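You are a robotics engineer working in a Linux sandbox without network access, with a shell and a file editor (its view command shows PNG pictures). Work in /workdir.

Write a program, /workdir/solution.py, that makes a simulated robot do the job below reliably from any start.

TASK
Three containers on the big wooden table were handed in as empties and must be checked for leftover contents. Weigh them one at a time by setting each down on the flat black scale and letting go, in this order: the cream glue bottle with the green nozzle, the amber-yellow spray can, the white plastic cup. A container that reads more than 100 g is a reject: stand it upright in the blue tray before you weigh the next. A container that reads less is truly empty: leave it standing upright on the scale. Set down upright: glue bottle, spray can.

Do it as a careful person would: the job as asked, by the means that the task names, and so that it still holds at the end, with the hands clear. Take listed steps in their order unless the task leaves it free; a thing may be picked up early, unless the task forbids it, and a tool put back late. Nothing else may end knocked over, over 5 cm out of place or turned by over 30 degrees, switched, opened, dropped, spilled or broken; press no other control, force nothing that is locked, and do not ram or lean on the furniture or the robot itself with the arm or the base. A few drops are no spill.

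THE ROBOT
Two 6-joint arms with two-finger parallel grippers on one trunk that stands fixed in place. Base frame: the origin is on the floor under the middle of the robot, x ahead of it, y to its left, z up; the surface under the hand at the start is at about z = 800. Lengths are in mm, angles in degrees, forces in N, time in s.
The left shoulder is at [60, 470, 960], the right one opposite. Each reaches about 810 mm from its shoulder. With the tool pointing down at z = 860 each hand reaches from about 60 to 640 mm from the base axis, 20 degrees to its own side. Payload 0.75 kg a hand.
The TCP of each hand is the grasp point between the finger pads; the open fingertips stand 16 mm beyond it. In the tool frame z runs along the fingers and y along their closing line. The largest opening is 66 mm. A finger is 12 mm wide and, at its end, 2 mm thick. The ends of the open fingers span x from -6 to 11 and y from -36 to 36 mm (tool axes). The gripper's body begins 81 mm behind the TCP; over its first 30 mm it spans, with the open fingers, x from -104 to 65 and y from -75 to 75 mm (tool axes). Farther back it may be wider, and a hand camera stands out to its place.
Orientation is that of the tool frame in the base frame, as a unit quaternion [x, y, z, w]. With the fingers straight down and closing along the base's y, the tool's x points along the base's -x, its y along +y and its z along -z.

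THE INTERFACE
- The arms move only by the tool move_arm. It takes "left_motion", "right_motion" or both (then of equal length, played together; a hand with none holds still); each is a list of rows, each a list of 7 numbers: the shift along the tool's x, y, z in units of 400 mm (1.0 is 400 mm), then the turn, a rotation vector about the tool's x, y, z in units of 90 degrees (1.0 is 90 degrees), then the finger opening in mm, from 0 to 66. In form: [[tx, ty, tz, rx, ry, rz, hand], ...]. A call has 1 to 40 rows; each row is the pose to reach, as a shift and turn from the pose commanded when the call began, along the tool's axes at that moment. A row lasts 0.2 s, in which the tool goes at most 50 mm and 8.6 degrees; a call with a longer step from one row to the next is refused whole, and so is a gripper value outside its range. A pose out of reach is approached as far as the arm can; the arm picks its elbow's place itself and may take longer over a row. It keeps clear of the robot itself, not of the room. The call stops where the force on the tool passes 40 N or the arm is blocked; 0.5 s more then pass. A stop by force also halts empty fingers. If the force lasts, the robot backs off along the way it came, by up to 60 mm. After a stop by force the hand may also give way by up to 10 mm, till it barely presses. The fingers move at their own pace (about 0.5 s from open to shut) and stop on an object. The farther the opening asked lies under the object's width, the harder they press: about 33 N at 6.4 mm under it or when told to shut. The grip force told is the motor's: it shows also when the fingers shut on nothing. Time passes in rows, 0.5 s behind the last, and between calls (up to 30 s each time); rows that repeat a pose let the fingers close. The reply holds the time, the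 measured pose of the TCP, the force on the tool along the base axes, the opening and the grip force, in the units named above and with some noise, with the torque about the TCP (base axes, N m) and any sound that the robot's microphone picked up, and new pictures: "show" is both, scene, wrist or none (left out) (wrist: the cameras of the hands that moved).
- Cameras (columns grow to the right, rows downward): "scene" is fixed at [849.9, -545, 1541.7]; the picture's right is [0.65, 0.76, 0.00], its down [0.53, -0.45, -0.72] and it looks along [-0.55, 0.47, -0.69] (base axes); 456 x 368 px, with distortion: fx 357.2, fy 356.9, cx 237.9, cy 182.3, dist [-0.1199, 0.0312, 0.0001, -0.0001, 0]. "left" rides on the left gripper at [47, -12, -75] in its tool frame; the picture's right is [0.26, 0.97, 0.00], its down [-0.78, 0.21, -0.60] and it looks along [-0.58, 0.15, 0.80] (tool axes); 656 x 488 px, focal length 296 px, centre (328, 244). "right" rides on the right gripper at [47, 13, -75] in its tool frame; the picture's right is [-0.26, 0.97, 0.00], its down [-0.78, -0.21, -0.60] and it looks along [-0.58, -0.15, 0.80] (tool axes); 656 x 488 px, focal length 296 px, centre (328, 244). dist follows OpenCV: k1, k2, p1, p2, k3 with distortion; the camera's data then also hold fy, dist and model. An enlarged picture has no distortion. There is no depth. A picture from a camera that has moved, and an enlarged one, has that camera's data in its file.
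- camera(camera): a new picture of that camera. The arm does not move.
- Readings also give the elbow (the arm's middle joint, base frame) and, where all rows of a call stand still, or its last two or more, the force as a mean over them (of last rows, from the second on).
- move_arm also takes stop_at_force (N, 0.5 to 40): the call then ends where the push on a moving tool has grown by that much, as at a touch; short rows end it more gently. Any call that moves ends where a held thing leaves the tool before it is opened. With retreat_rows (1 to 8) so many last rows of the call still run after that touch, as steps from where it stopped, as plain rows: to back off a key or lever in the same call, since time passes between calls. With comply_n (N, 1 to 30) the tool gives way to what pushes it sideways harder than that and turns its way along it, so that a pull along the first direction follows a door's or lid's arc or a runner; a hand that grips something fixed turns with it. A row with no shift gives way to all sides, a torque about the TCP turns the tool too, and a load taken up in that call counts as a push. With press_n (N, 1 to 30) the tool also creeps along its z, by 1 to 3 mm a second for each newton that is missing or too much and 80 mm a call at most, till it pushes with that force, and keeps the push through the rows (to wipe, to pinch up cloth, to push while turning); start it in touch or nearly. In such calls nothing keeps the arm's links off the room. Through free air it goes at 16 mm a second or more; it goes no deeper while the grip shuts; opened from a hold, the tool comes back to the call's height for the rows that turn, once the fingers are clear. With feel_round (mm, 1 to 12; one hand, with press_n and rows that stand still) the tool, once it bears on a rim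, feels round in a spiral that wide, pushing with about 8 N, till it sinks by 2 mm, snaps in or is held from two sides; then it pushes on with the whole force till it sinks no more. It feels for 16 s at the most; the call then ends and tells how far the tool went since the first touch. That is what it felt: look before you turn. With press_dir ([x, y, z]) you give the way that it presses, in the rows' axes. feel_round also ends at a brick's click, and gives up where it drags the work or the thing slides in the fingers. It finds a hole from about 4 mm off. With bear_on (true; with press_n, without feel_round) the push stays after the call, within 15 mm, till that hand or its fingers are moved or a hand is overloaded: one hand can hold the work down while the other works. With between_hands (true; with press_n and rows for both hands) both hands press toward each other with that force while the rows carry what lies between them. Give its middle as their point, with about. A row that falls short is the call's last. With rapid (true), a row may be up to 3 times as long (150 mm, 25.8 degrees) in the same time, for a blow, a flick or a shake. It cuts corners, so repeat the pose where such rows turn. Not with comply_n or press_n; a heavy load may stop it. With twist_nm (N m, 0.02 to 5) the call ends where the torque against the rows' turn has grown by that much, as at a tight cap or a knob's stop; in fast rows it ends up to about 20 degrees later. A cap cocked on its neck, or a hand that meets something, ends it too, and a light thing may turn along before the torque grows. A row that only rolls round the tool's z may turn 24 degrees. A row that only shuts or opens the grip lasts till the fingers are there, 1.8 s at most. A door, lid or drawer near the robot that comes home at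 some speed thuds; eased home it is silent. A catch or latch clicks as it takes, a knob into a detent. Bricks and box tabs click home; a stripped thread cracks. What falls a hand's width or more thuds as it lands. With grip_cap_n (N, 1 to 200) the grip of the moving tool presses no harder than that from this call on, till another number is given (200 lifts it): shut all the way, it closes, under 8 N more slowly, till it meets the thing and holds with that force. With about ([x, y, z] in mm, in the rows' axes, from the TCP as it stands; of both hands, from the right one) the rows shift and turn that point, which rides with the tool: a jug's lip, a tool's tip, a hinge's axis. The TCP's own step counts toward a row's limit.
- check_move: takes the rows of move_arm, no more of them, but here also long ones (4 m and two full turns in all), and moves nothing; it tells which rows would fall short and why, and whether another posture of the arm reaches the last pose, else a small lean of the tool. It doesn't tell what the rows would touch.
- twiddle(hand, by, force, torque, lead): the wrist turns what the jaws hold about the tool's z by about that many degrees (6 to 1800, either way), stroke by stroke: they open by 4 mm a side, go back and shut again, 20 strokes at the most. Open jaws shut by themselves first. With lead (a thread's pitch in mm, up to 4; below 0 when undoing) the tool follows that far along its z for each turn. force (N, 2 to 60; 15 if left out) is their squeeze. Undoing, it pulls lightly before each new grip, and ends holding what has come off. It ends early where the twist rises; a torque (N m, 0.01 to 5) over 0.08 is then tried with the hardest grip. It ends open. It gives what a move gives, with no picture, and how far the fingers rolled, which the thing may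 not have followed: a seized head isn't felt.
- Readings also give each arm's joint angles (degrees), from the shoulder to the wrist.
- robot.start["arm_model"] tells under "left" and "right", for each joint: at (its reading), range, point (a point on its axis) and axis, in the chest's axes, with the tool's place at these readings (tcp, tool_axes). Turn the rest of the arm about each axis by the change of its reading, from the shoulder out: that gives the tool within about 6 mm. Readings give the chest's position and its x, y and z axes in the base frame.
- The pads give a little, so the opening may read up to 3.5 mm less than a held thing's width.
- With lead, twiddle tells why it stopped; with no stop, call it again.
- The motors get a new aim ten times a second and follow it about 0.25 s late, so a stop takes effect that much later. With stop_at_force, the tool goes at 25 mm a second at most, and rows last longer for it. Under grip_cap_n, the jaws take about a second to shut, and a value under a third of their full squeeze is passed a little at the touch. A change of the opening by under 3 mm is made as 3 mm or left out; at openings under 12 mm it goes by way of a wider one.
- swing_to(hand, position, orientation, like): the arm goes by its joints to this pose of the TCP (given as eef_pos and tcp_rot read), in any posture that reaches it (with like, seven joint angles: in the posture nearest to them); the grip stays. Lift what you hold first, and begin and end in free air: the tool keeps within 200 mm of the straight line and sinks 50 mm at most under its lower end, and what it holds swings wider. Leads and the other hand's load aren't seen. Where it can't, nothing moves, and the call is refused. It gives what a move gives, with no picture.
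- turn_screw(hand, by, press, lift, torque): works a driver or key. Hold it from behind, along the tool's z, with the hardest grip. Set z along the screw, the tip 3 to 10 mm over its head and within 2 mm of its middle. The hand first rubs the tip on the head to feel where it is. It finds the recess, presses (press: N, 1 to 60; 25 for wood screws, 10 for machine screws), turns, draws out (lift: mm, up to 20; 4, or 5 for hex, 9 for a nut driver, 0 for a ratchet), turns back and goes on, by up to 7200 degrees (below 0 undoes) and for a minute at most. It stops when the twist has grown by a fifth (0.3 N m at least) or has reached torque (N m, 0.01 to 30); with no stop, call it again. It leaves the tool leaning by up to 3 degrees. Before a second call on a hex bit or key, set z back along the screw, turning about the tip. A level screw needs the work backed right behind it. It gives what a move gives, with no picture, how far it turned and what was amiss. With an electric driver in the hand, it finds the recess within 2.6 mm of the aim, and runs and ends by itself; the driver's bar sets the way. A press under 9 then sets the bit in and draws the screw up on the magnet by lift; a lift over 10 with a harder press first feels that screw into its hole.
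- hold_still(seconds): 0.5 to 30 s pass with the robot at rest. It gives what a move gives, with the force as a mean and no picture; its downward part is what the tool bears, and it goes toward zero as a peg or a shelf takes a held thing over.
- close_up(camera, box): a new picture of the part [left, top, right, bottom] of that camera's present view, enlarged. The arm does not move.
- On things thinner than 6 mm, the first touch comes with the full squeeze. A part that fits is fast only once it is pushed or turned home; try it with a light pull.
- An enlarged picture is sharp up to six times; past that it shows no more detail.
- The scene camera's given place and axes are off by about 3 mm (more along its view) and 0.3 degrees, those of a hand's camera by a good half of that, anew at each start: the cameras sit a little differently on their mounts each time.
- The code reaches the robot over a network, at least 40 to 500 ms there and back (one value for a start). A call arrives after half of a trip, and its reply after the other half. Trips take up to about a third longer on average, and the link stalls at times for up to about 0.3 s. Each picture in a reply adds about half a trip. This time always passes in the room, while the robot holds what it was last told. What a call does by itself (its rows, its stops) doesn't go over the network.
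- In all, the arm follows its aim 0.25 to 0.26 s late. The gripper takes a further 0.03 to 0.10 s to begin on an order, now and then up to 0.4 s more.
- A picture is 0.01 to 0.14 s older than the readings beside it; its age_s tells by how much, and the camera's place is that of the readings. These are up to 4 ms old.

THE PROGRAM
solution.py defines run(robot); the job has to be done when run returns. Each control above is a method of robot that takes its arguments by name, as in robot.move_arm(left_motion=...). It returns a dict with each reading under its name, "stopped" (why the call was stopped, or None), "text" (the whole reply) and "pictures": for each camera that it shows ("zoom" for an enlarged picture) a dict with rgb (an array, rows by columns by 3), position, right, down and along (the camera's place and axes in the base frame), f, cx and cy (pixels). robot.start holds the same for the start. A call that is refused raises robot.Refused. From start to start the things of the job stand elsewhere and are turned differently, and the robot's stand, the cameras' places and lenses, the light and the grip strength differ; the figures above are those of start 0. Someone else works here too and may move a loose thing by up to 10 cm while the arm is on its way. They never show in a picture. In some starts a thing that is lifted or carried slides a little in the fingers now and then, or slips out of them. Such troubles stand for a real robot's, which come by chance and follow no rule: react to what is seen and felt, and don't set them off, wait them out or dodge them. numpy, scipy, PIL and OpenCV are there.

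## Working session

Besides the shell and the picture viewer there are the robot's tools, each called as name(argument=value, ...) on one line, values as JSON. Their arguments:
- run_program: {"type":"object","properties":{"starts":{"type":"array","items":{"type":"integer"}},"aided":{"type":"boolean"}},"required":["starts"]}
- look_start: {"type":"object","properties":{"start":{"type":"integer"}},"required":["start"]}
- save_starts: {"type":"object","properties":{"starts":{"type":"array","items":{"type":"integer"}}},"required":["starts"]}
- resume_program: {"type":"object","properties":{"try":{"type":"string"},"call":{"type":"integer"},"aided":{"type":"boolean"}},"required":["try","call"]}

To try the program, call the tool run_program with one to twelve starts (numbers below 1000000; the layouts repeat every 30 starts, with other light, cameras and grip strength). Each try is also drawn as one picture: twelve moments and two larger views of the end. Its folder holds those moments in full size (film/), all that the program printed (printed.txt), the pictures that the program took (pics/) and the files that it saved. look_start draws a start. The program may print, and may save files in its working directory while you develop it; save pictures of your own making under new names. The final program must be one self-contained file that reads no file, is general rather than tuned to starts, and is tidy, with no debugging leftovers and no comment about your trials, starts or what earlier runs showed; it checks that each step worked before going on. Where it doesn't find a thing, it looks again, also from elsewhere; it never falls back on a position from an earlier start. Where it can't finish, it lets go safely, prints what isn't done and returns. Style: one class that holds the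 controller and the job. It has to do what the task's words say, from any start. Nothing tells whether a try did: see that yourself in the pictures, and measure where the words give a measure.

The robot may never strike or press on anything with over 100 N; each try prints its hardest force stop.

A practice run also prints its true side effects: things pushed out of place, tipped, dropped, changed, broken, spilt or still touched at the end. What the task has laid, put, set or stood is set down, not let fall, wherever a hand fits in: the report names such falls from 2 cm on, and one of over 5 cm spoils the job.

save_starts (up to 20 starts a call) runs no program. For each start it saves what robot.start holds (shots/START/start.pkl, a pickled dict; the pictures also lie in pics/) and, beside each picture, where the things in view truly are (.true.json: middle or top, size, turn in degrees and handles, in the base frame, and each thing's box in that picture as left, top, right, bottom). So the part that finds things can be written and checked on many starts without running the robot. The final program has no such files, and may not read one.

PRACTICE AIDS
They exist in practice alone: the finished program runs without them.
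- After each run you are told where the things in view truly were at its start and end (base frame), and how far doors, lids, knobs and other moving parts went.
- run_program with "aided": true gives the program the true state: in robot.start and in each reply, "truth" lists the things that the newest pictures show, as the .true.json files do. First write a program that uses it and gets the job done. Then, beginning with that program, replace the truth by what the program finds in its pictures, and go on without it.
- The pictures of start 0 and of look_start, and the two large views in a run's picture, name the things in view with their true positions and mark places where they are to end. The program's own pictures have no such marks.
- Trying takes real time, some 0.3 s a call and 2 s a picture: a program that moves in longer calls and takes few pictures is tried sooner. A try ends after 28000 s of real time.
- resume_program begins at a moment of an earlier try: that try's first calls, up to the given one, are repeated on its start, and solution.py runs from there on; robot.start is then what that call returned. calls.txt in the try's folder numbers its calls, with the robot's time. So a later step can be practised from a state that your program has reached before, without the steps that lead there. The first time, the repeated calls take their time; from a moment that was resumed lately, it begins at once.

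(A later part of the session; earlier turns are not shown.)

View /workdir/m_scene0.png

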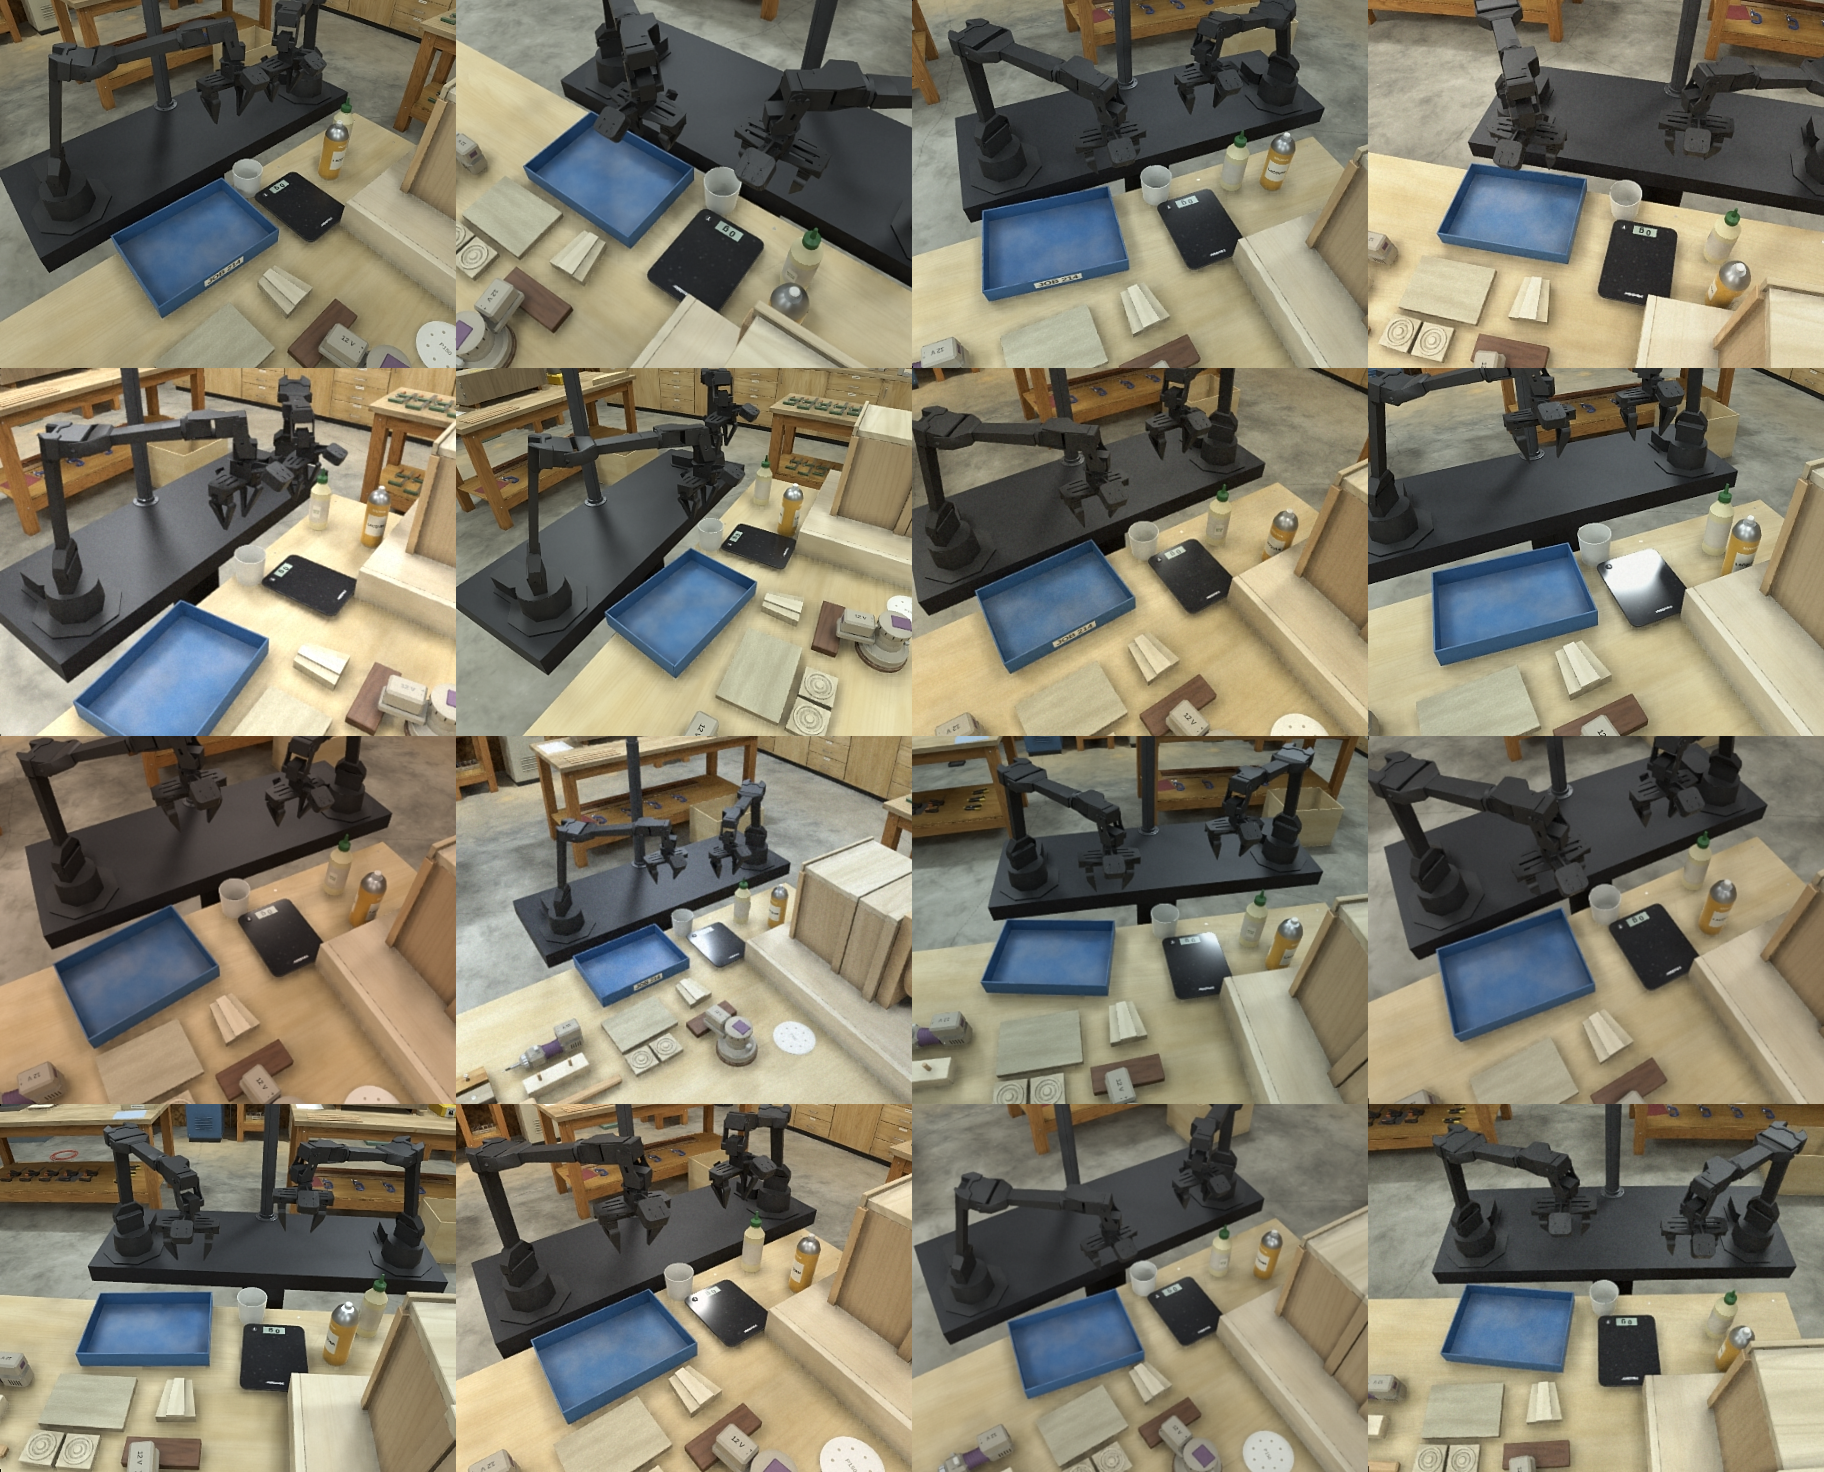

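View /workdir/m_scene1.png

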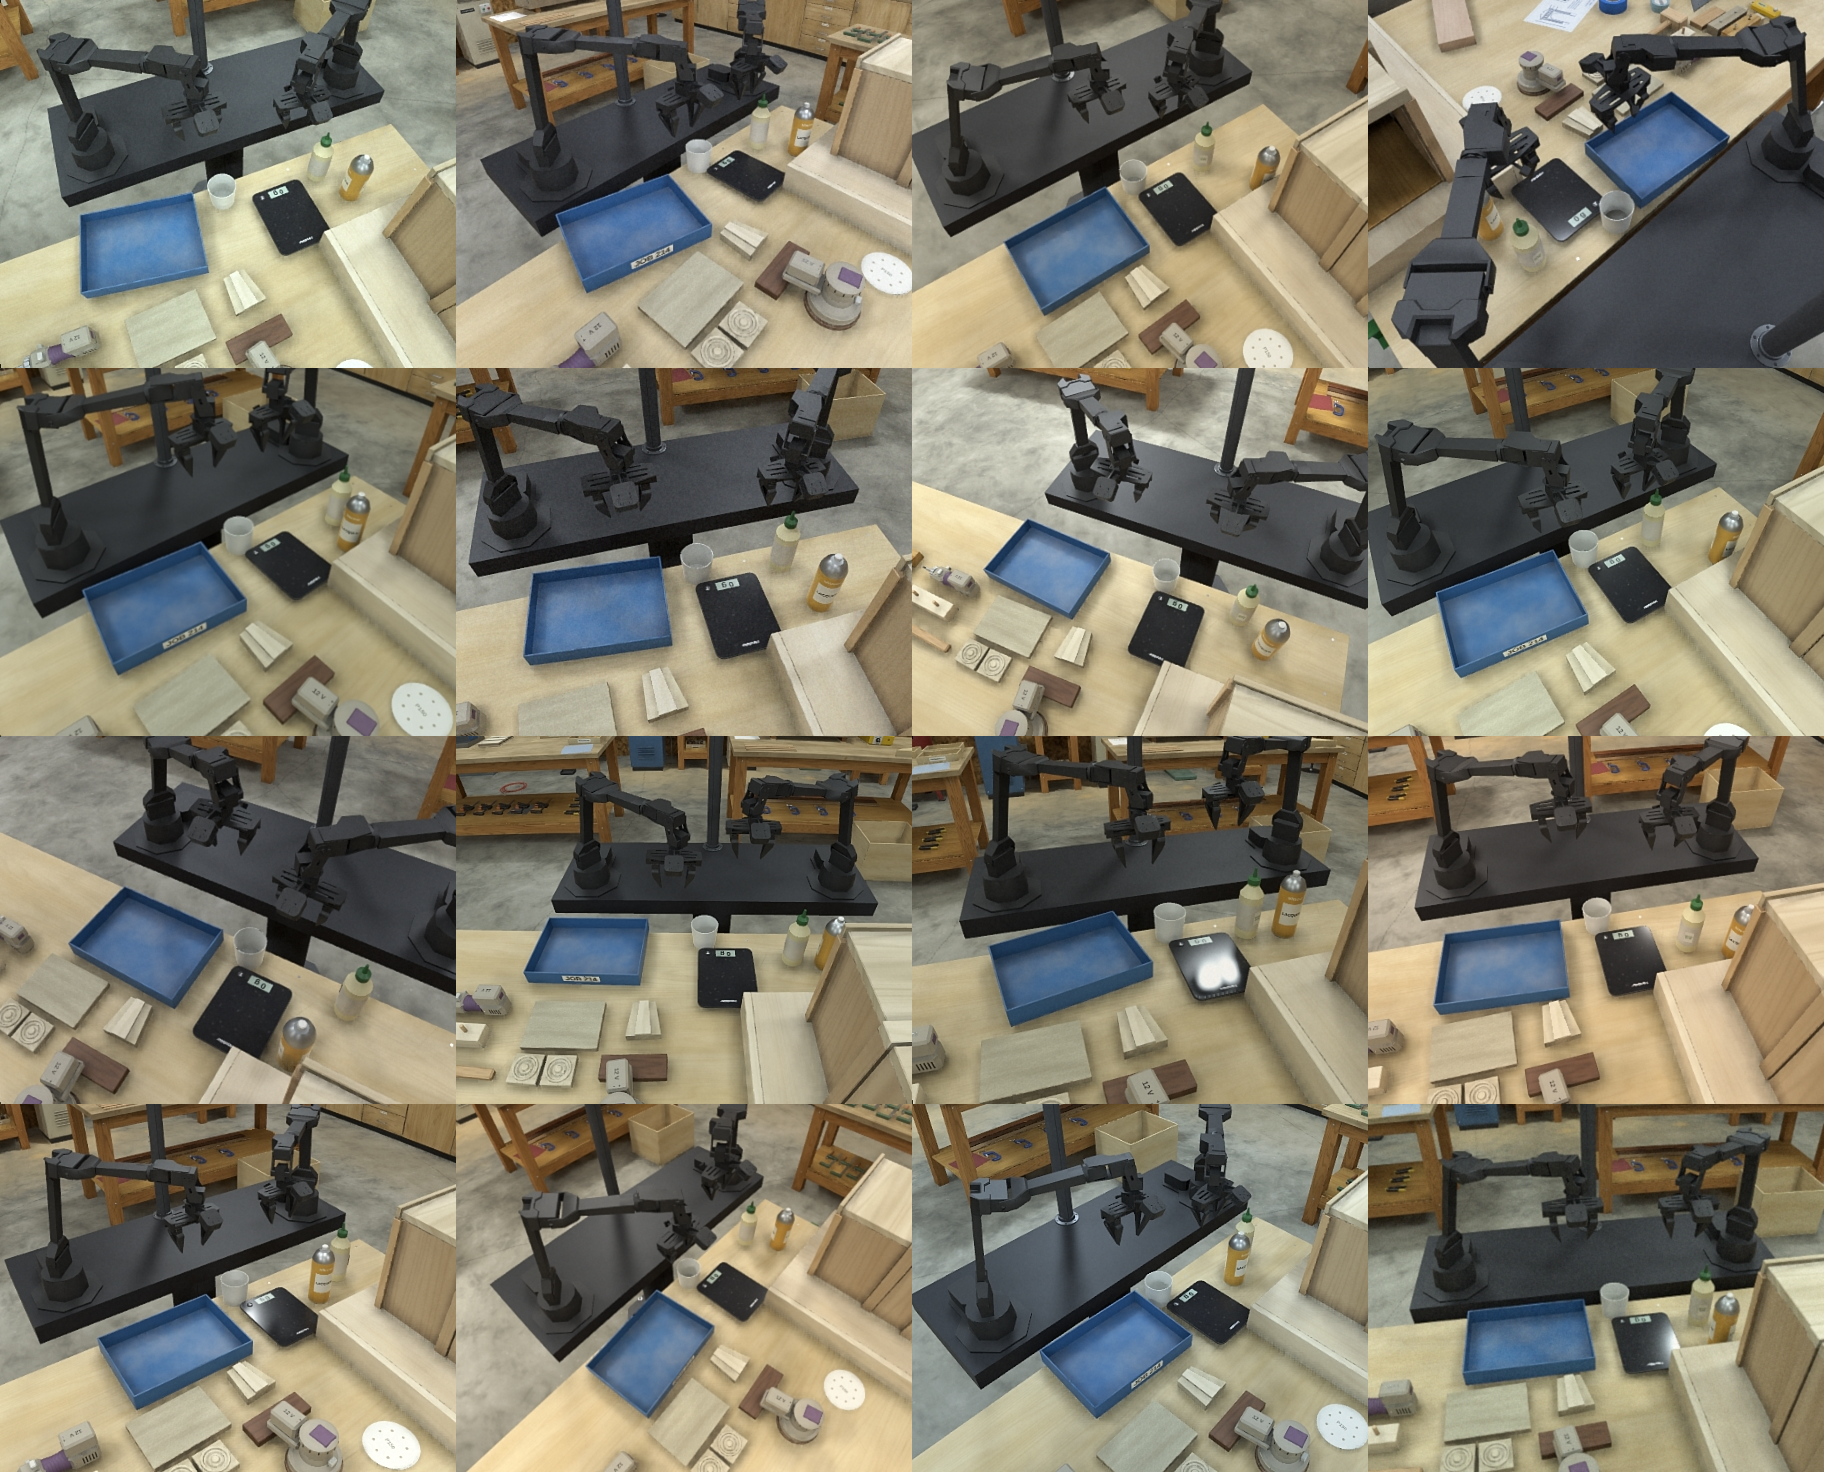

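```bash
cd /workdir; cat > solution.py <<'E'
import numpy as np, pickle
def proj(p,X):
    d=np.array(X)-p['position']
    x=d@p['right']/(d@p['along']); y=d@p['down']/(d@p['along'])
    if 'dist' in p:
        k1,k2=p['dist'][:2]; r2=x*x+y*y; s=1+k1*r2+k2*r2*r2; x*=s;y*=s
    return p['cx']+p['f']*x,p['cy']+p['f']*y
def run(robot):
    T={t['name']:t for t in robot.start['truth']}
    print(robot.start['truth'])
    p=robot.start['pictures']['scene']
    for n,h in [('glue bottle',45),('lacquer spray can',45),('mixing cup',30),('parts scale',60),('parts scale tare button',30)]:
        u,v=proj(p,T[n]['centre'])
        r=robot.close_up(camera='scene',box=[int(u-h),int(v-h),int(u+h),int(v+h)])
        print(r['text'])
        print({k:(v if k!='rgb' else v.shape) for k,v in r['pictures']['zoom'].items()})
    r=robot.check_move(left_motion=[[0,0,-0.2,0,0,0,66],[0,0,-0.6,0,0,0,66],[-2,0,0,0,0,0,66]])
    print(r)
E
```

```text
(no output)
```

run_program(starts=[26], aided=true)

```text
start 26: the program ran to its end; ended at 1 s after 6 calls; force stops 0; side effects: none; picture: runs/003_start26/film.png
truly, at the start (base frame, mm): glue bottle middle [392.0, 168.0, 902.0], turned 108.0 degrees; parts scale pan top [518.0, 25.0, 818.0], turned -90.0 degrees; picking tray top [414.0, -317.0, 804.0], turned -78.0 degrees; lacquer spray can middle [414.0, 275.0, 888.0], turned 69.0 degrees; mixing cup middle [348.0, -40.0, 840.0], turned -90.0 degrees; lacquer spray can nozzle middle [414.0, 275.0, 985.0], slid to -0.0 (shut 0.0, open 5.0); parts scale tare button middle [414.0, -30.0, 819.0], slid to -0.0 (shut 0.0, open 2.0); picking tray middle [414.0, -317.0, 825.0], turned -78.0 degrees; parts scale middle [500.0, 25.0, 809.0], turned -90.0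 degrees; poplar keystone middle [650.0, -200.0, 815.0], turned -85.0 degrees
truly, at the end (base frame, mm): glue bottle middle [392.0, 168.0, 902.0], turned 108.0 degrees; parts scale pan top [518.0, 25.0, 818.0], turned -90.0 degrees; picking tray top [414.0, -317.0, 804.0], turned -78.0 degrees; lacquer spray can middle [414.0, 275.0, 888.0], turned 69.0 degrees; mixing cup middle [348.0, -40.0, 840.0], turned -90.0 degrees; lacquer spray can nozzle middle [414.0, 275.0, 985.0], slid to -0.0 (shut 0.0, open 5.0); parts scale tare button middle [414.0, -30.0, 819.0], slid to -0.0 (shut 0.0, open 2.0); picking tray middle [414.0, -317.0, 825.0], turned -78.0 degrees; parts scale middle [500.0, 25.0, 809.0], turned -90.0 degrees; poplar keystone middle [650.0, -200.0, 815.0], turned -85.0 degrees
truly, parts that move: lacquer spray can nozzle slides from 0 (shut) to 5 (open) mm: -0 at the start, -0 to -0 on the way, -0 at the end; parts scale tare button slides from 0 (shut) to 2 (open) mm: -0 at the start, -0 to -0 on the way, -0 at the end
024, 'rgb': (373, 456, 3)}
3.04 times; it has an f, cx and cy of its own
{'position': array([1153.4, -310. , 1449.2]), 'right': array([0.2567, 0.9665, 0.    ]), 'down': array([ 0.5545, -0.1473, -0.819 ]), 'along': array([-0.7916,  0.2102, -0.5737]), 'f': 1187.0, 'cx': 32.1, 'cy': 44.1, 'age_s': 0.024, 'rgb': (373, 456, 3)}
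6.18 times; it has an f, cx and cy of its own
{'position': array([1153.4, -310. , 1449.2]), 'right': array([0.2567, 0.9665, 0.    ]), 'down': array([ 0.5545, -0.1473, -0.819 ]), 'along': array([-0.7916,  0.2102, -0.5737]), 'f': 2412.8, 'cx': 34.7, 'cy': 32.6, 'age_s': 0.048, 'rgb': (373, 456, 3)}
{'stopped': None, 'text': 'left hand would fall short: row 2, 3 (row 2: joint 5 at its end (1 is at the shoulder); short by 118.0 mm and 0.0 degrees; no clear posture reaches the last pose from here)', 'left hand would fall short': 'row 2, 3 (row 2: joint 5 at its end (1 is at the shoulder); short by 118.0 mm and 0.0 degrees; no clear posture reaches the last pose from here)', 'truth': [{'name': 'glue bottle', 'centre': [392.0, 168.0, 902.0], 'size': [61.0, 61.0, 205.0], 'yaw': 108.0, 'tilt': 0, 'foot_top_z': [800.0, 1005.0]}, {'name': 'parts scale pan', 'top': [518.0, 25.0, 818.0], 'size': [146.0, 140.0], 'yaw': -90.0}, {'name': 'picking tray', 'top': [414.0, -317.0, 804.0], 'size': [328.0, 228.0], 'yaw': -78.0}, {'name': 'lacquer spray can', 'centre': [414.0, 275.0, 888.0], 'size': [64.0, 64.0, 176.0], 'yaw': 69.0, 'tilt': 0, 'foot_top_z': [800.0, 976.0], 'handles': [[414.0, 275.0, 890.0]]}, {'name': 'mixing cup', 'centre': [348.0, -40.0, 840.0], 'size': [84.0, 82.0, 80.0], 'yaw': -90.0, 'tilt': 0, 'foot_top_z': [800.0, 880.0]}, {'name': 'lacquer spray can nozzle', 'centre': [414.0, 275.0, 985.0], 'handles': [[414.0, 275.0, 992.0]], 'moves': 'slides', 'axis': [0.0, 0.0, -1.0], 'now': -0.0, 'shut_open': [0.0, 5.0]}, {'name': 'parts scale tare button', 'centre': [414.0, -30.0, 819.0], 'handles': [[414.0, -30.0, 821.0]], 'moves': 'slides', 'axis': [0.0, 0.0, -1.0], 'now': -0.0, 'shut_open': [0.0, 2.0]}, {'name': 'picking tray', 'centre': [414.0, -317.0, 825.0], 'size': [340.0, 240.0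, 50.0], 'yaw': -78.0, 'tilt': 0, 'foot_top_z': [800.0, 850.0]}, {'name': 'parts scale', 'centre': [500.0, 25.0, 809.0], 'size': [170.0, 220.0, 18.0], 'yaw': -90.0, 'tilt': 0, 'foot_top_z': [800.0, 818.0]}, {'name': 'poplar keystone', 'centre': [650.0, -200.0, 815.0], 'size': [90.0, 100.0, 31.0], 'yaw': -85.0, 'tilt': 0, 'foot_top_z': [800.0, 831.0]}], 'pictures': {}}
```

```bash
cd /workdir; ls -R runs/003_start26; cat runs/003_start26/calls.txt; python3 - <<'E'
from PIL import Image
import glob
fs=sorted(glob.glob('/workdir/runs/003_start26/pics/*zoom*.png'))
W=Image.new('RGB',(456*3,380*2))
for i,f in enumerate(fs):
    W.paste(Image.open(f),((i%3)*456,(i//3)*380))
W.save('/workdir/m.png')
E
```

```text
runs/003_start26:
calls.txt
film
film.png
pics
printed.txt
solution.py

runs/003_start26/film:
00_0s.png
01_0s.png
02_0s.png
03_0s.png
04_0s.png
05_0s.png
06_1s.png
07_1s.png
08_1s.png
09_1s.png
10_1s.png
11_1s.png

runs/003_start26/pics:
000_left.json
000_left.png
000_right.json
000_right.png
000_scene.json
000_scene.png
001_zoom.json
001_zoom.png
002_zoom.json
002_zoom.png
003_zoom.json
003_zoom.png
004_zoom.json
004_zoom.png
005_zoom.json
005_zoom.png
1 0.1 s close_up
2 0.1 s close_up
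3 0.2 s close_up
4 0.3 s close_up
5 0.4 s close_up
6 0.5 s check_move
```

View /workdir/m.png

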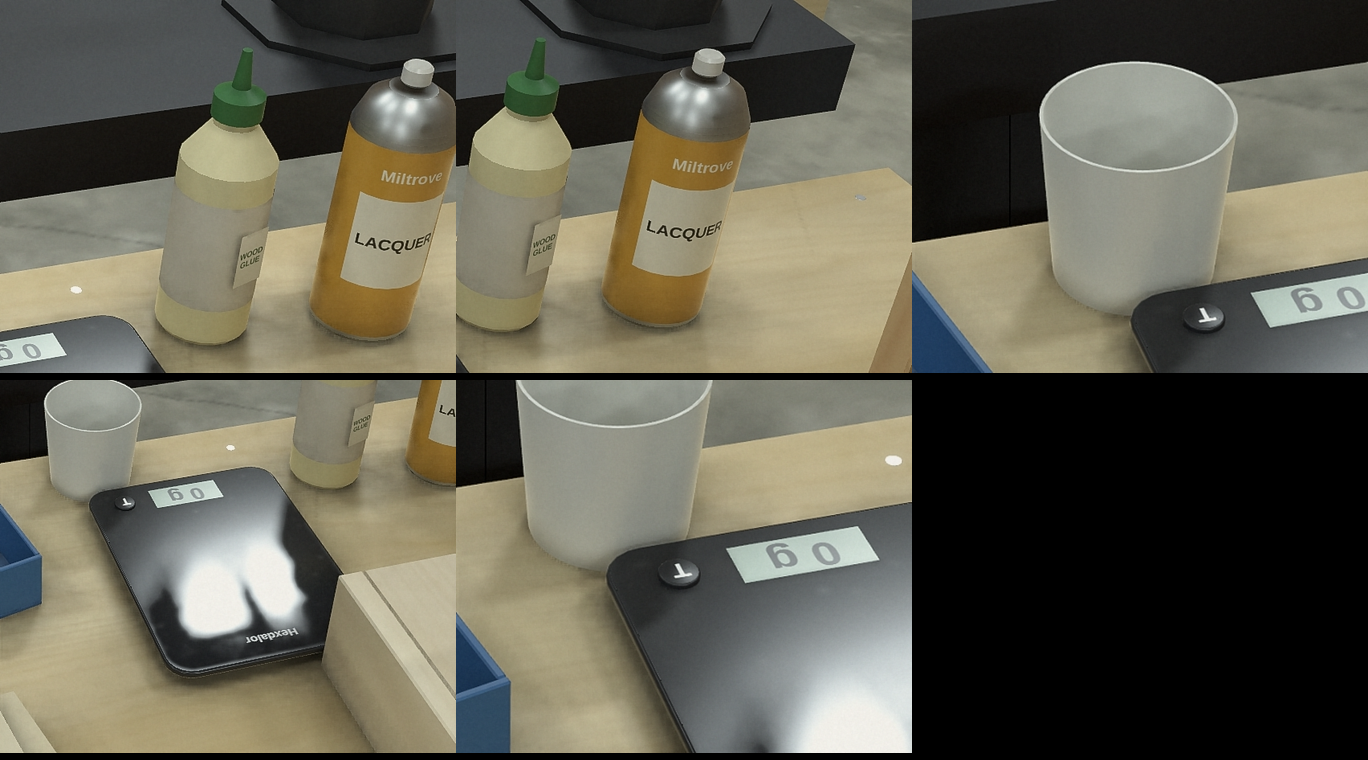

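```bash
cd /workdir; cat > util.py <<'E'
import json,pickle,numpy as np,cv2
from PIL import Image
def load(s):
    st=pickle.load(open(f'/workdir/shots/{s}/start.pkl','rb'))
    T={}
    for c in ['scene','left','right']:
        for t in json.load(open(f'/workdir/shots/{s}/pics/000_{c}.true.json'))['things']:
            if t['name']=='picking tray' and 'centre' not in t: continue
            T.setdefault(t['name'],t)
    return st,T
def loadpic(path):
    p=json.load(open(path.replace('.png','.json')))
    p={k:(np.array(v,float) if isinstance(v,list) else v) for k,v in p.items()}
    p['rgb']=np.array(Image.open(path).convert('RGB'))
    return p
def proj(p,X):
    d=np.array(X,float)-p['position']
    x=d@p['right']/(d@p['along']); y=d@p['down']/(d@p['along'])
    if 'dist' in p:
        k1,k2=p['dist'][:2]; r2=x*x+y*y; s=1+k1*r2+k2*r2*r2; x=x*s;y=y*s
    return np.stack([p['cx']+p['f']*x,p['cy']+p.get('fy',p['f'])*y],-1)
def circ(c,r,z,n=48):
    a=np.linspace(0,2*np.pi,n+1)
    return np.c_[c[0]+r*np.cos(a),c[1]+r*np.sin(a),np.full(n+1,z)]
def rect(c,size,yaw,z):
    a=np.radians(yaw);u=np.array([np.cos(a),np.sin(a)]);v=np.array([-u[1],u[0]])
    return np.array([[*(np.array(c[:2])+i*u*size[0]/2+j*v*size[1]/2),z] for i,j in [(1,1),(1,-1),(-1,-1),(-1,1),(1,1)]])
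def draw(im,p,X,col=(255,0,255),k=1):
    uv=proj(p,X)
    cv2.polylines(im,[np.round(np.clip(((uv+.5)*k-.5),-1e4,1e4)*16).astype(np.int32)],False,col,1,cv2.LINE_AA,4)
def montage(ims,cols,path='/workdir/m.png'):
    h=max(i.shape[0] for i in ims);w=max(i.shape[1] for i in ims)
    rows=(len(ims)+cols-1)//cols
    W=np.zeros((rows*h,cols*w,3),np.uint8)
    for i,im in enumerate(ims):
        if im.ndim==2: im=np.dstack([im]*3)
        W[(i//cols)*h:(i//cols)*h+im.shape[0],(i%cols)*w:(i%cols)*w+im.shape[1]]=im
    Image.fromarray(W).save(path)
E
python3 - <<'E'
import sys; sys.path.insert(0,'/workdir')
from util import *
ims=[]
for s in [2,7,8]:
    st,T=load(s)
    for c in ['left','right']:
        p=st['pictures'][c]; im=p['rgb'].copy()
        draw(im,p,circ(T['mixing cup']['centre'],41,880))
        draw(im,p,rect(T['parts scale']['centre'],[170,220],-90,818))
        draw(im,p,rect(T['picking tray']['centre'],[340,240],T['picking tray']['yaw'],850))
        for z in (800,945): draw(im,p,circ(T['lacquer spray can']['centre'],32,z))
        ims.append(im)
montage([ims[i] for i in (0,2,4,1,3,5)],3)
E
```

```text
(no output)
```

View /workdir/m.png

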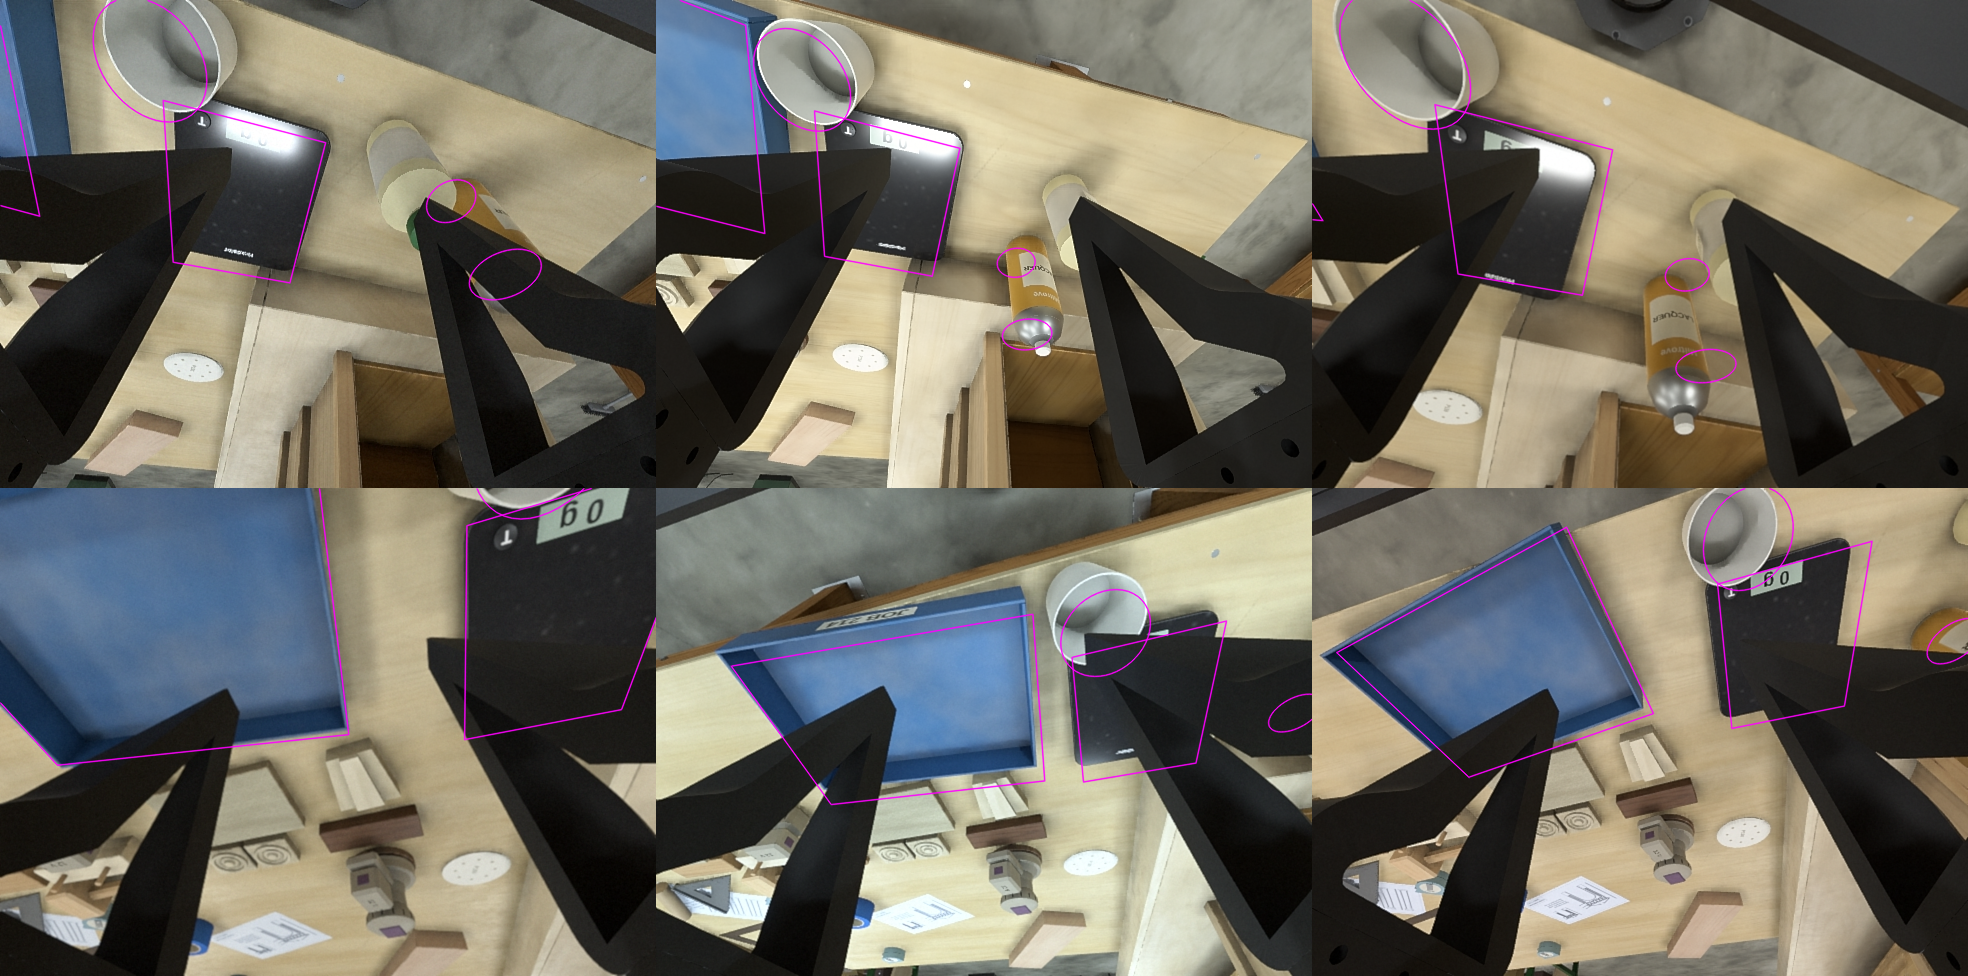

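```bash
cd /workdir; python3 - <<'E'
import sys; sys.path.insert(0,'/workdir')
from util import *
ims=[]
# rectify onto the vertical plane through the axis, facing the camera
for f,c in [('001',(392,168)),('002',(414,275)),('003',(348,-40))]:
    p=loadpic(f'runs/003_start26/pics/{f}_zoom.png')
    d=np.array(c)-p['position'][:2]; d/=np.linalg.norm(d); n=np.array([d[1],-d[0]])
    k=4
    s,z=np.meshgrid(np.arange(-60,60,1/k),np.arange(1020,770,-1/k))
    X=np.stack([c[0]+s*n[0],c[1]+s*n[1],z],-1)
    uv=proj(p,X).astype(np.float32)
    im=cv2.remap(p['rgb'],uv[...,0]-.5,uv[...,1]-.5,cv2.INTER_CUBIC)
    for zz in range(780,1020,10):
        y=int((1020-zz)*k); cv2.line(im,(0,y),(12,y),(255,0,0),1); cv2.putText(im,str(zz-800),(14,y+4),0,.4,(255,0,0))
        for ss in range(-50,60,10): cv2.circle(im,((ss+60)*k,y),1,(255,0,255),-1)
    ims.append(im)
montage(ims,3)
E
```

```text
(no output)
```

View /workdir/m.png

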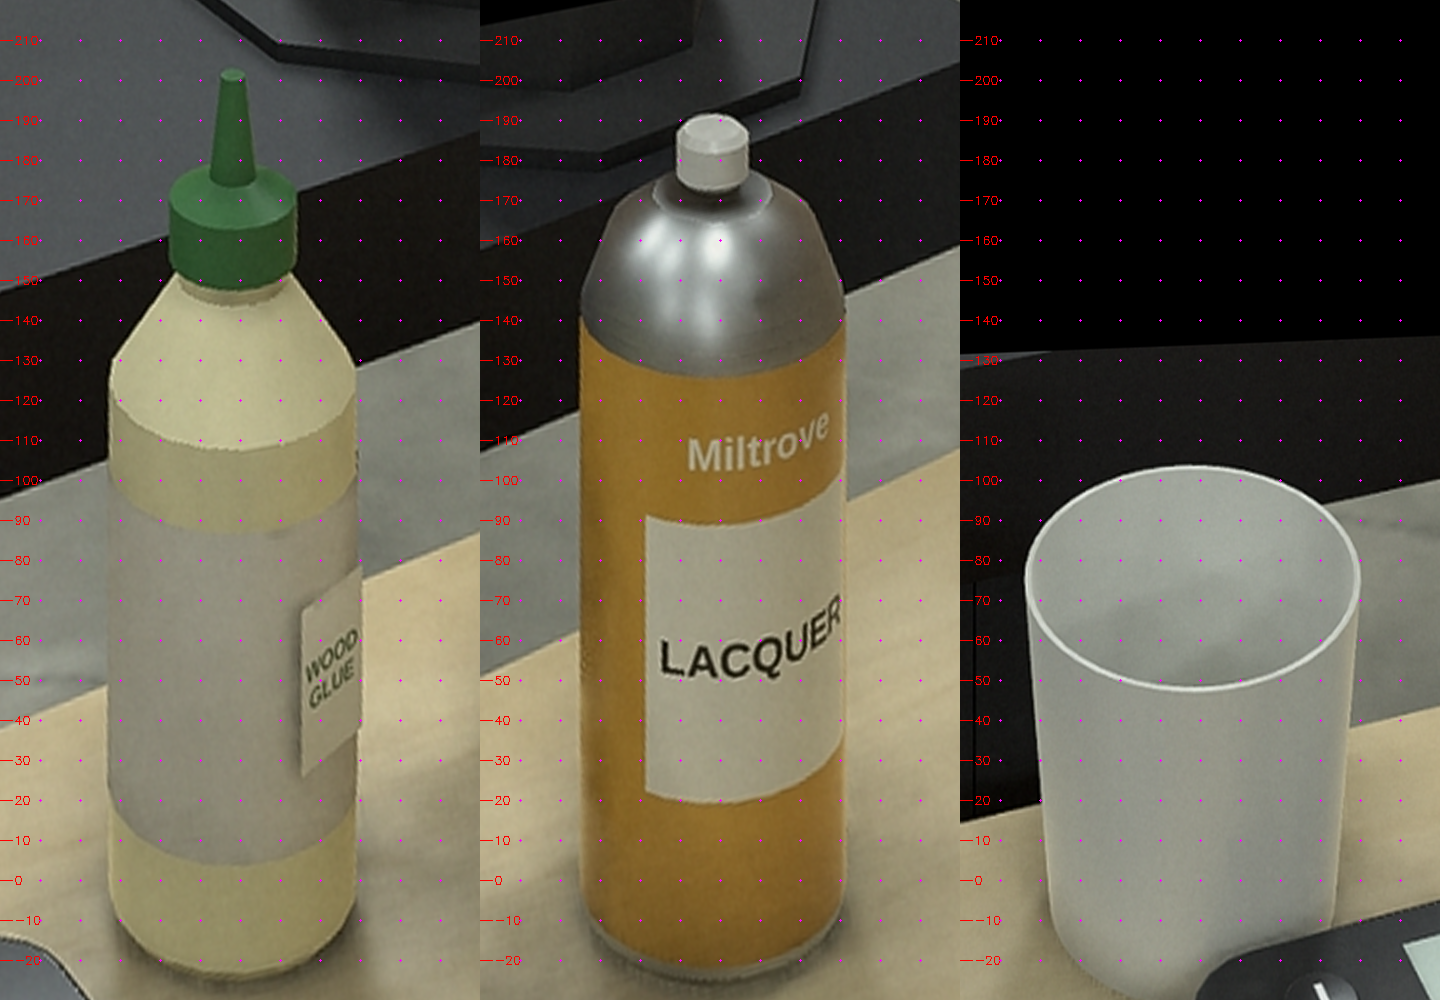

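```bash
mkdir -p /workdir/dev; cd /workdir; cat > dev/base.py <<'E'
import numpy as np, pickle
from scipy.spatial.transform import Rotation as Rot
np.set_printoptions(precision=1,suppress=True,linewidth=200)
SH={'left':np.array([60,470,960.]),'right':np.array([60,-470,960.])}
def frame(az,tilt):
    a,t=np.radians([az,tilt]); h=np.array([np.cos(a),np.sin(a),0])
    z=h*np.sin(t)+np.array([0,0,-np.cos(t)]); y=np.array([-h[1],h[0],0])
    return np.c_[np.cross(y,z),y,z]
def azim(h,p): return np.degrees(np.arctan2(p[1]-SH[h][1],p[0]-SH[h][0]))
class B:
    def __init__(s,robot):
        s.r=robot; s.last=robot.start; s.cmd={h:s.pose(h) for h in SH}; s.grip={h:66. for h in SH}; s.log=[]
        s.T={t['name']:t for t in robot.start.get('truth',[])}
    def pose(s,h): return np.array(s.last[h+'_eef_pos']),Rot.from_quat(s.last[h+'_tcp_rot']).as_matrix()
    def go(s,h,p=None,R=None,grip=None,speed=30,hold=0,pr=True,**kw):
        p0,R0=s.cmd[h]; p=p0 if p is None else np.array(p,float); R=R0 if R is None else R
        if grip is not None: s.grip[h]=grip
        d=R0.T@(p-p0); w=Rot.from_matrix(R0.T@R).as_rotvec(degrees=True)
        n=int(max(1,np.ceil(np.linalg.norm(d)/speed),np.ceil(np.linalg.norm(w)/7)))
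        rows=[[*(d*k/n/400),*(w*k/n/90),s.grip[h]] for k in range(1,n+1)]
        rows+=[rows[-1]]*hold
        s.last=r=s.r.move_arm(**{h+'_motion':[[float(x) for x in q] for q in rows]},**kw)
        s.cmd[h]=(p,R)
        for t in r.get('truth',[]): s.T[t['name']]=t
        pm,Rm=s.pose(h)
        if pr: print(h[0],'t%.1f'%r['clock'],'cmd',p,'err',pm-p,'rot',Rot.from_matrix(Rm@R.T).as_rotvec(degrees=True),'F',np.array(r[h+'_ft_force']),'w',r[h+'_gripper_width'],r[h+'_finger_force'],r['stopped'] or '')
        s.log.append({'h':h,'cmd':s.cmd[h],'r':r})
        return r
    def save(s): pickle.dump({'start':s.r.start,'log':s.log},open('log.pkl','wb'))
E
cat > dev/e1.py <<'E'
def run(robot):
    b=B(robot)
    c=np.array(b.T['lacquer spray can']['centre'])
    az=azim('left',c); R=frame(az,35)
    b.go('left',b.cmd['left'][0]+[0,0,50])
    p=np.array([c[0],c[1],1060.])
    r=b.go('left',p,R,show='wrist'); print(r['text'])
    b.go('left',show='wrist')
    for d in [1,2,3,4,5,6,5,4,3,2,1,0,-1,-2,-3,0]:
        b.go('left',p+R[:,1]*d,pr=False); print(d,R.T@(b.pose('left')[0]-p),np.array(b.last['left_joint angles']))
    for d in [2,4,6,4,2,0,-2,-4,-6]:
        b.go('left',p+[0,0,d],pr=False); print(d,(b.pose('left')[0]-p),np.array(b.last['left_joint angles']))
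    b.go('left',[c[0],c[1],1020.],show='wrist')
    h=np.array([np.cos(np.radians(az)),np.sin(np.radians(az)),0])
    b.go('left',np.array([c[0],c[1],1020.])-h*50,show='wrist')
    b.go('left',np.array([c[0],c[1],980.])-h*50,show='both')
    b.go('left',np.array([c[0],c[1],1060.])-h*50,show='wrist')
    s=np.array(b.T['parts scale pan']['top'])
    b.go('left',s+[0,0,240],frame(azim('left',s),35),show='wrist')
    b.go('left',s+[0,0,130],frame(azim('left',s),35),show='both')
    b.save()
E
cat dev/base.py dev/e1.py > solution.py
```

```text
(no output)
```

run_program(starts=[0], aided=true)

```text
start 0: the program ran to its end; ended at 39 s after 34 calls; force stops 0; side effects: none; picture: runs/004_start0/film.png
truly, at the start (base frame, mm): glue bottle middle [359.0, 302.0, 902.0], turned 25.0 degrees; parts scale pan top [468.0, 25.0, 818.0], turned -90.0 degrees; picking tray top [365.0, -271.0, 804.0], turned 88.0 degrees; lacquer spray can middle [410.0, 196.0, 888.0], turned -102.0 degrees; mixing cup middle [298.0, -40.0, 840.0], turned -90.0 degrees; lacquer spray can nozzle middle [410.0, 196.0, 985.0], slid to -0.0 (shut 0.0, open 5.0); parts scale tare button middle [364.0, -30.0, 819.0], slid to -0.0 (shut 0.0, open 2.0); parts scale middle [450.0, 25.0, 809.0], turned -90.0 degrees; picking tray middle [365.0, -271.0, 825.0], turned 88.0 degrees; poplar keystone middle [600.0, -200.0, 815.0], turned -85.0 degrees
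truly, at the end (base frame, mm): glue bottle middle [359.0, 302.0, 902.0], turned 25.0 degrees; parts scale pan top [468.0, 25.0, 818.0], turned -90.0 degrees; picking tray top [365.0, -271.0, 804.0], turned 88.0 degrees; lacquer spray can middle [410.0, 196.0, 888.0], turned -102.0 degrees; mixing cup middle [298.0, -40.0, 840.0], turned -90.0 degrees; parts scale middle [450.0, 25.0, 809.0], turned -90.0 degrees; parts scale tare button middle [364.0, -30.0, 819.0], slid to -0.0 (shut 0.0, open 2.0); poplar keystone middle [600.0, -200.0, 815.0], turned -85.0 degrees; picking tray middle [365.0, -271.0, 825.0], turned 88.0 degrees; walnut test board middle [730.0, -210.0, 811.0], turned -87.0 degrees; sander battery pack middle [784.0, -227.0, 880.0], turned 10.0 degrees
truly, parts that move: lacquer spray can nozzle slides from 0 (shut) to 5 (open) mm: -0 at the start, -0 to -0 on the way, -0 at the end; parts scale tare button slides from 0 (shut) to 2 (open) mm: -0 at the start, -0 to -0 on the way, -0 at the end
.0, 65.5, 0.1, 99.0, 60.3]
right_elbow: [130.0, -347.0, 1231.0]
left joints allow a turn about the tool's z of: [170.0, -170.0]
chest position: [-0.2, 0.0, 960.0]
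chest axes: [[1.0, 0.0, 0.0], [0.0, 1.0, 0.0], [0.0, 0.0, 1.0]]
l t4.5 cmd [ 410.  196. 1060.] err [ 0.  -2.3 -5.2] rot [0.3 1.2 0.1] F [11.6 -9.8  3.6] w 66.0 0.1 
1 [ 1.9 -0.7  5. ] [ 38.   -4.1   0.  102.4   0.5  47.9  -0.1]
2 [1.9 0.7 5.1] [ 37.8  -4.2   0.  102.4   0.6  47.9  -0.3]
3 [2.2 1.8 5.2] [ 37.6  -4.2   0.  102.5   0.8  47.8  -0.6]
4 [2.7 2.9 5.6] [ 37.4  -4.2   0.  102.6   0.9  47.7  -0.9]
5 [2.8 3.1 5.6] [ 37.4  -4.2   0.  102.7   0.9  47.6  -1. ]
6 [2.8 5.  5.4] [ 37.   -4.3   0.  102.7   1.2  47.6  -1.5]
5 [2.7 5.  5.3] [ 37.   -4.3   0.  102.7   1.2  47.6  -1.5]
4 [2.6 5.  5.3] [ 37.   -4.3   0.  102.7   1.2  47.6  -1.4]
3 [2.7 4.3 5.2] [ 37.2  -4.3   0.  102.8   1.1  47.6  -1.2]
2 [2.8 3.5 5.2] [ 37.3  -4.3   0.  102.8   0.9  47.6  -1. ]
1 [2.9 2.8 5.2] [ 37.4  -4.4   0.  102.8   0.9  47.5  -0.8]
0 [2.9 2.3 5. ] [ 37.5  -4.4   0.  102.8   0.8  47.5  -0.6]
-1 [3.1 0.4 5. ] [ 37.8  -4.4   0.  102.8   0.5  47.5  -0.2]
-2 [ 3.2 -0.3  5. ] [ 37.9  -4.4   0.  102.8   0.5  47.5   0. ]
-3 [ 3.1 -2.2  4.9] [ 38.3  -4.4   0.  102.9   0.2  47.5   0.3]
0 [ 3.1 -1.   4.7] [ 38.1  -4.4   0.  102.9   0.4  47.5   0. ]
2 [-0.7 -0.7 -5.7] [ 38.1  -4.5   0.  102.9   0.4  47.6   0. ]
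4 [-1.6 -0.1 -6.2] [ 38.1  -4.5   0.  102.9   0.4  48.    0. ]
6 [-1.7  0.2 -5.2] [ 38.   -4.5   0.  102.6   0.4  48.3   0. ]
4 [-1.6  0.2 -4.7] [ 38.   -4.5   0.  102.6   0.4  48.3   0. ]
2 [-0.7 -0.5 -4.1] [ 38.   -4.5   0.  102.6   0.4  48.    0. ]
0 [ 0.4 -1.1 -3. ] [ 38.   -4.6   0.  102.6   0.4  47.6   0. ]
-2 [ 0.9 -0.3 -4.5] [ 37.8  -4.6   0.  102.9   0.6  47.2  -0.3]
-4 [ 1.  -0.2 -5.8] [ 37.8  -4.6   0.  103.2   0.6  46.9  -0.3]
-6 [ 0.4  0.  -7.4] [ 37.8  -4.6   0.  103.5   0.6  46.5  -0.3]
l t30.0 cmd [ 410.  196. 1020.] err [-0.2  1.3  7.9] rot [-0.7 -0.2  0.3] F [ 1.2 -0.2  6.2] w 66.0 0.0 
l t31.3 cmd [ 370.6  226.8 1020. ] err [ 2.6 -1.7 -3.3] rot [0.1 0.8 0.2] F [10.5 -7.6  1.4] w 66.0 0.1 
l t32.6 cmd [370.6 226.8 980. ] err [0.7 0.2 7.8] rot [-0.7 -0.3  0.3] F [0.7 0.  7. ] w 66.0 0.1 
l t34.3 cmd [ 370.6  226.8 1060. ] err [-1.4  0.1 -9. ] rot [ 0.3  1.2 -0. ] F [ 0.4 -1.8 -7.6] w 66.0 0.0 
l t36.8 cmd [ 468.   25. 1058.] err [-1.4  4.4  3.7] rot [-0.3  0.2  0.4] F [-12.4  15.1  -7.3] w 66.0 0.1 
l t38.5 cmd [468.  25. 948.] err [ 2.4  0.6 10.8] rot [-0.7 -0.1  0.3] F [ 2.4 -1.7  5.7] w 66.0 0.1
```

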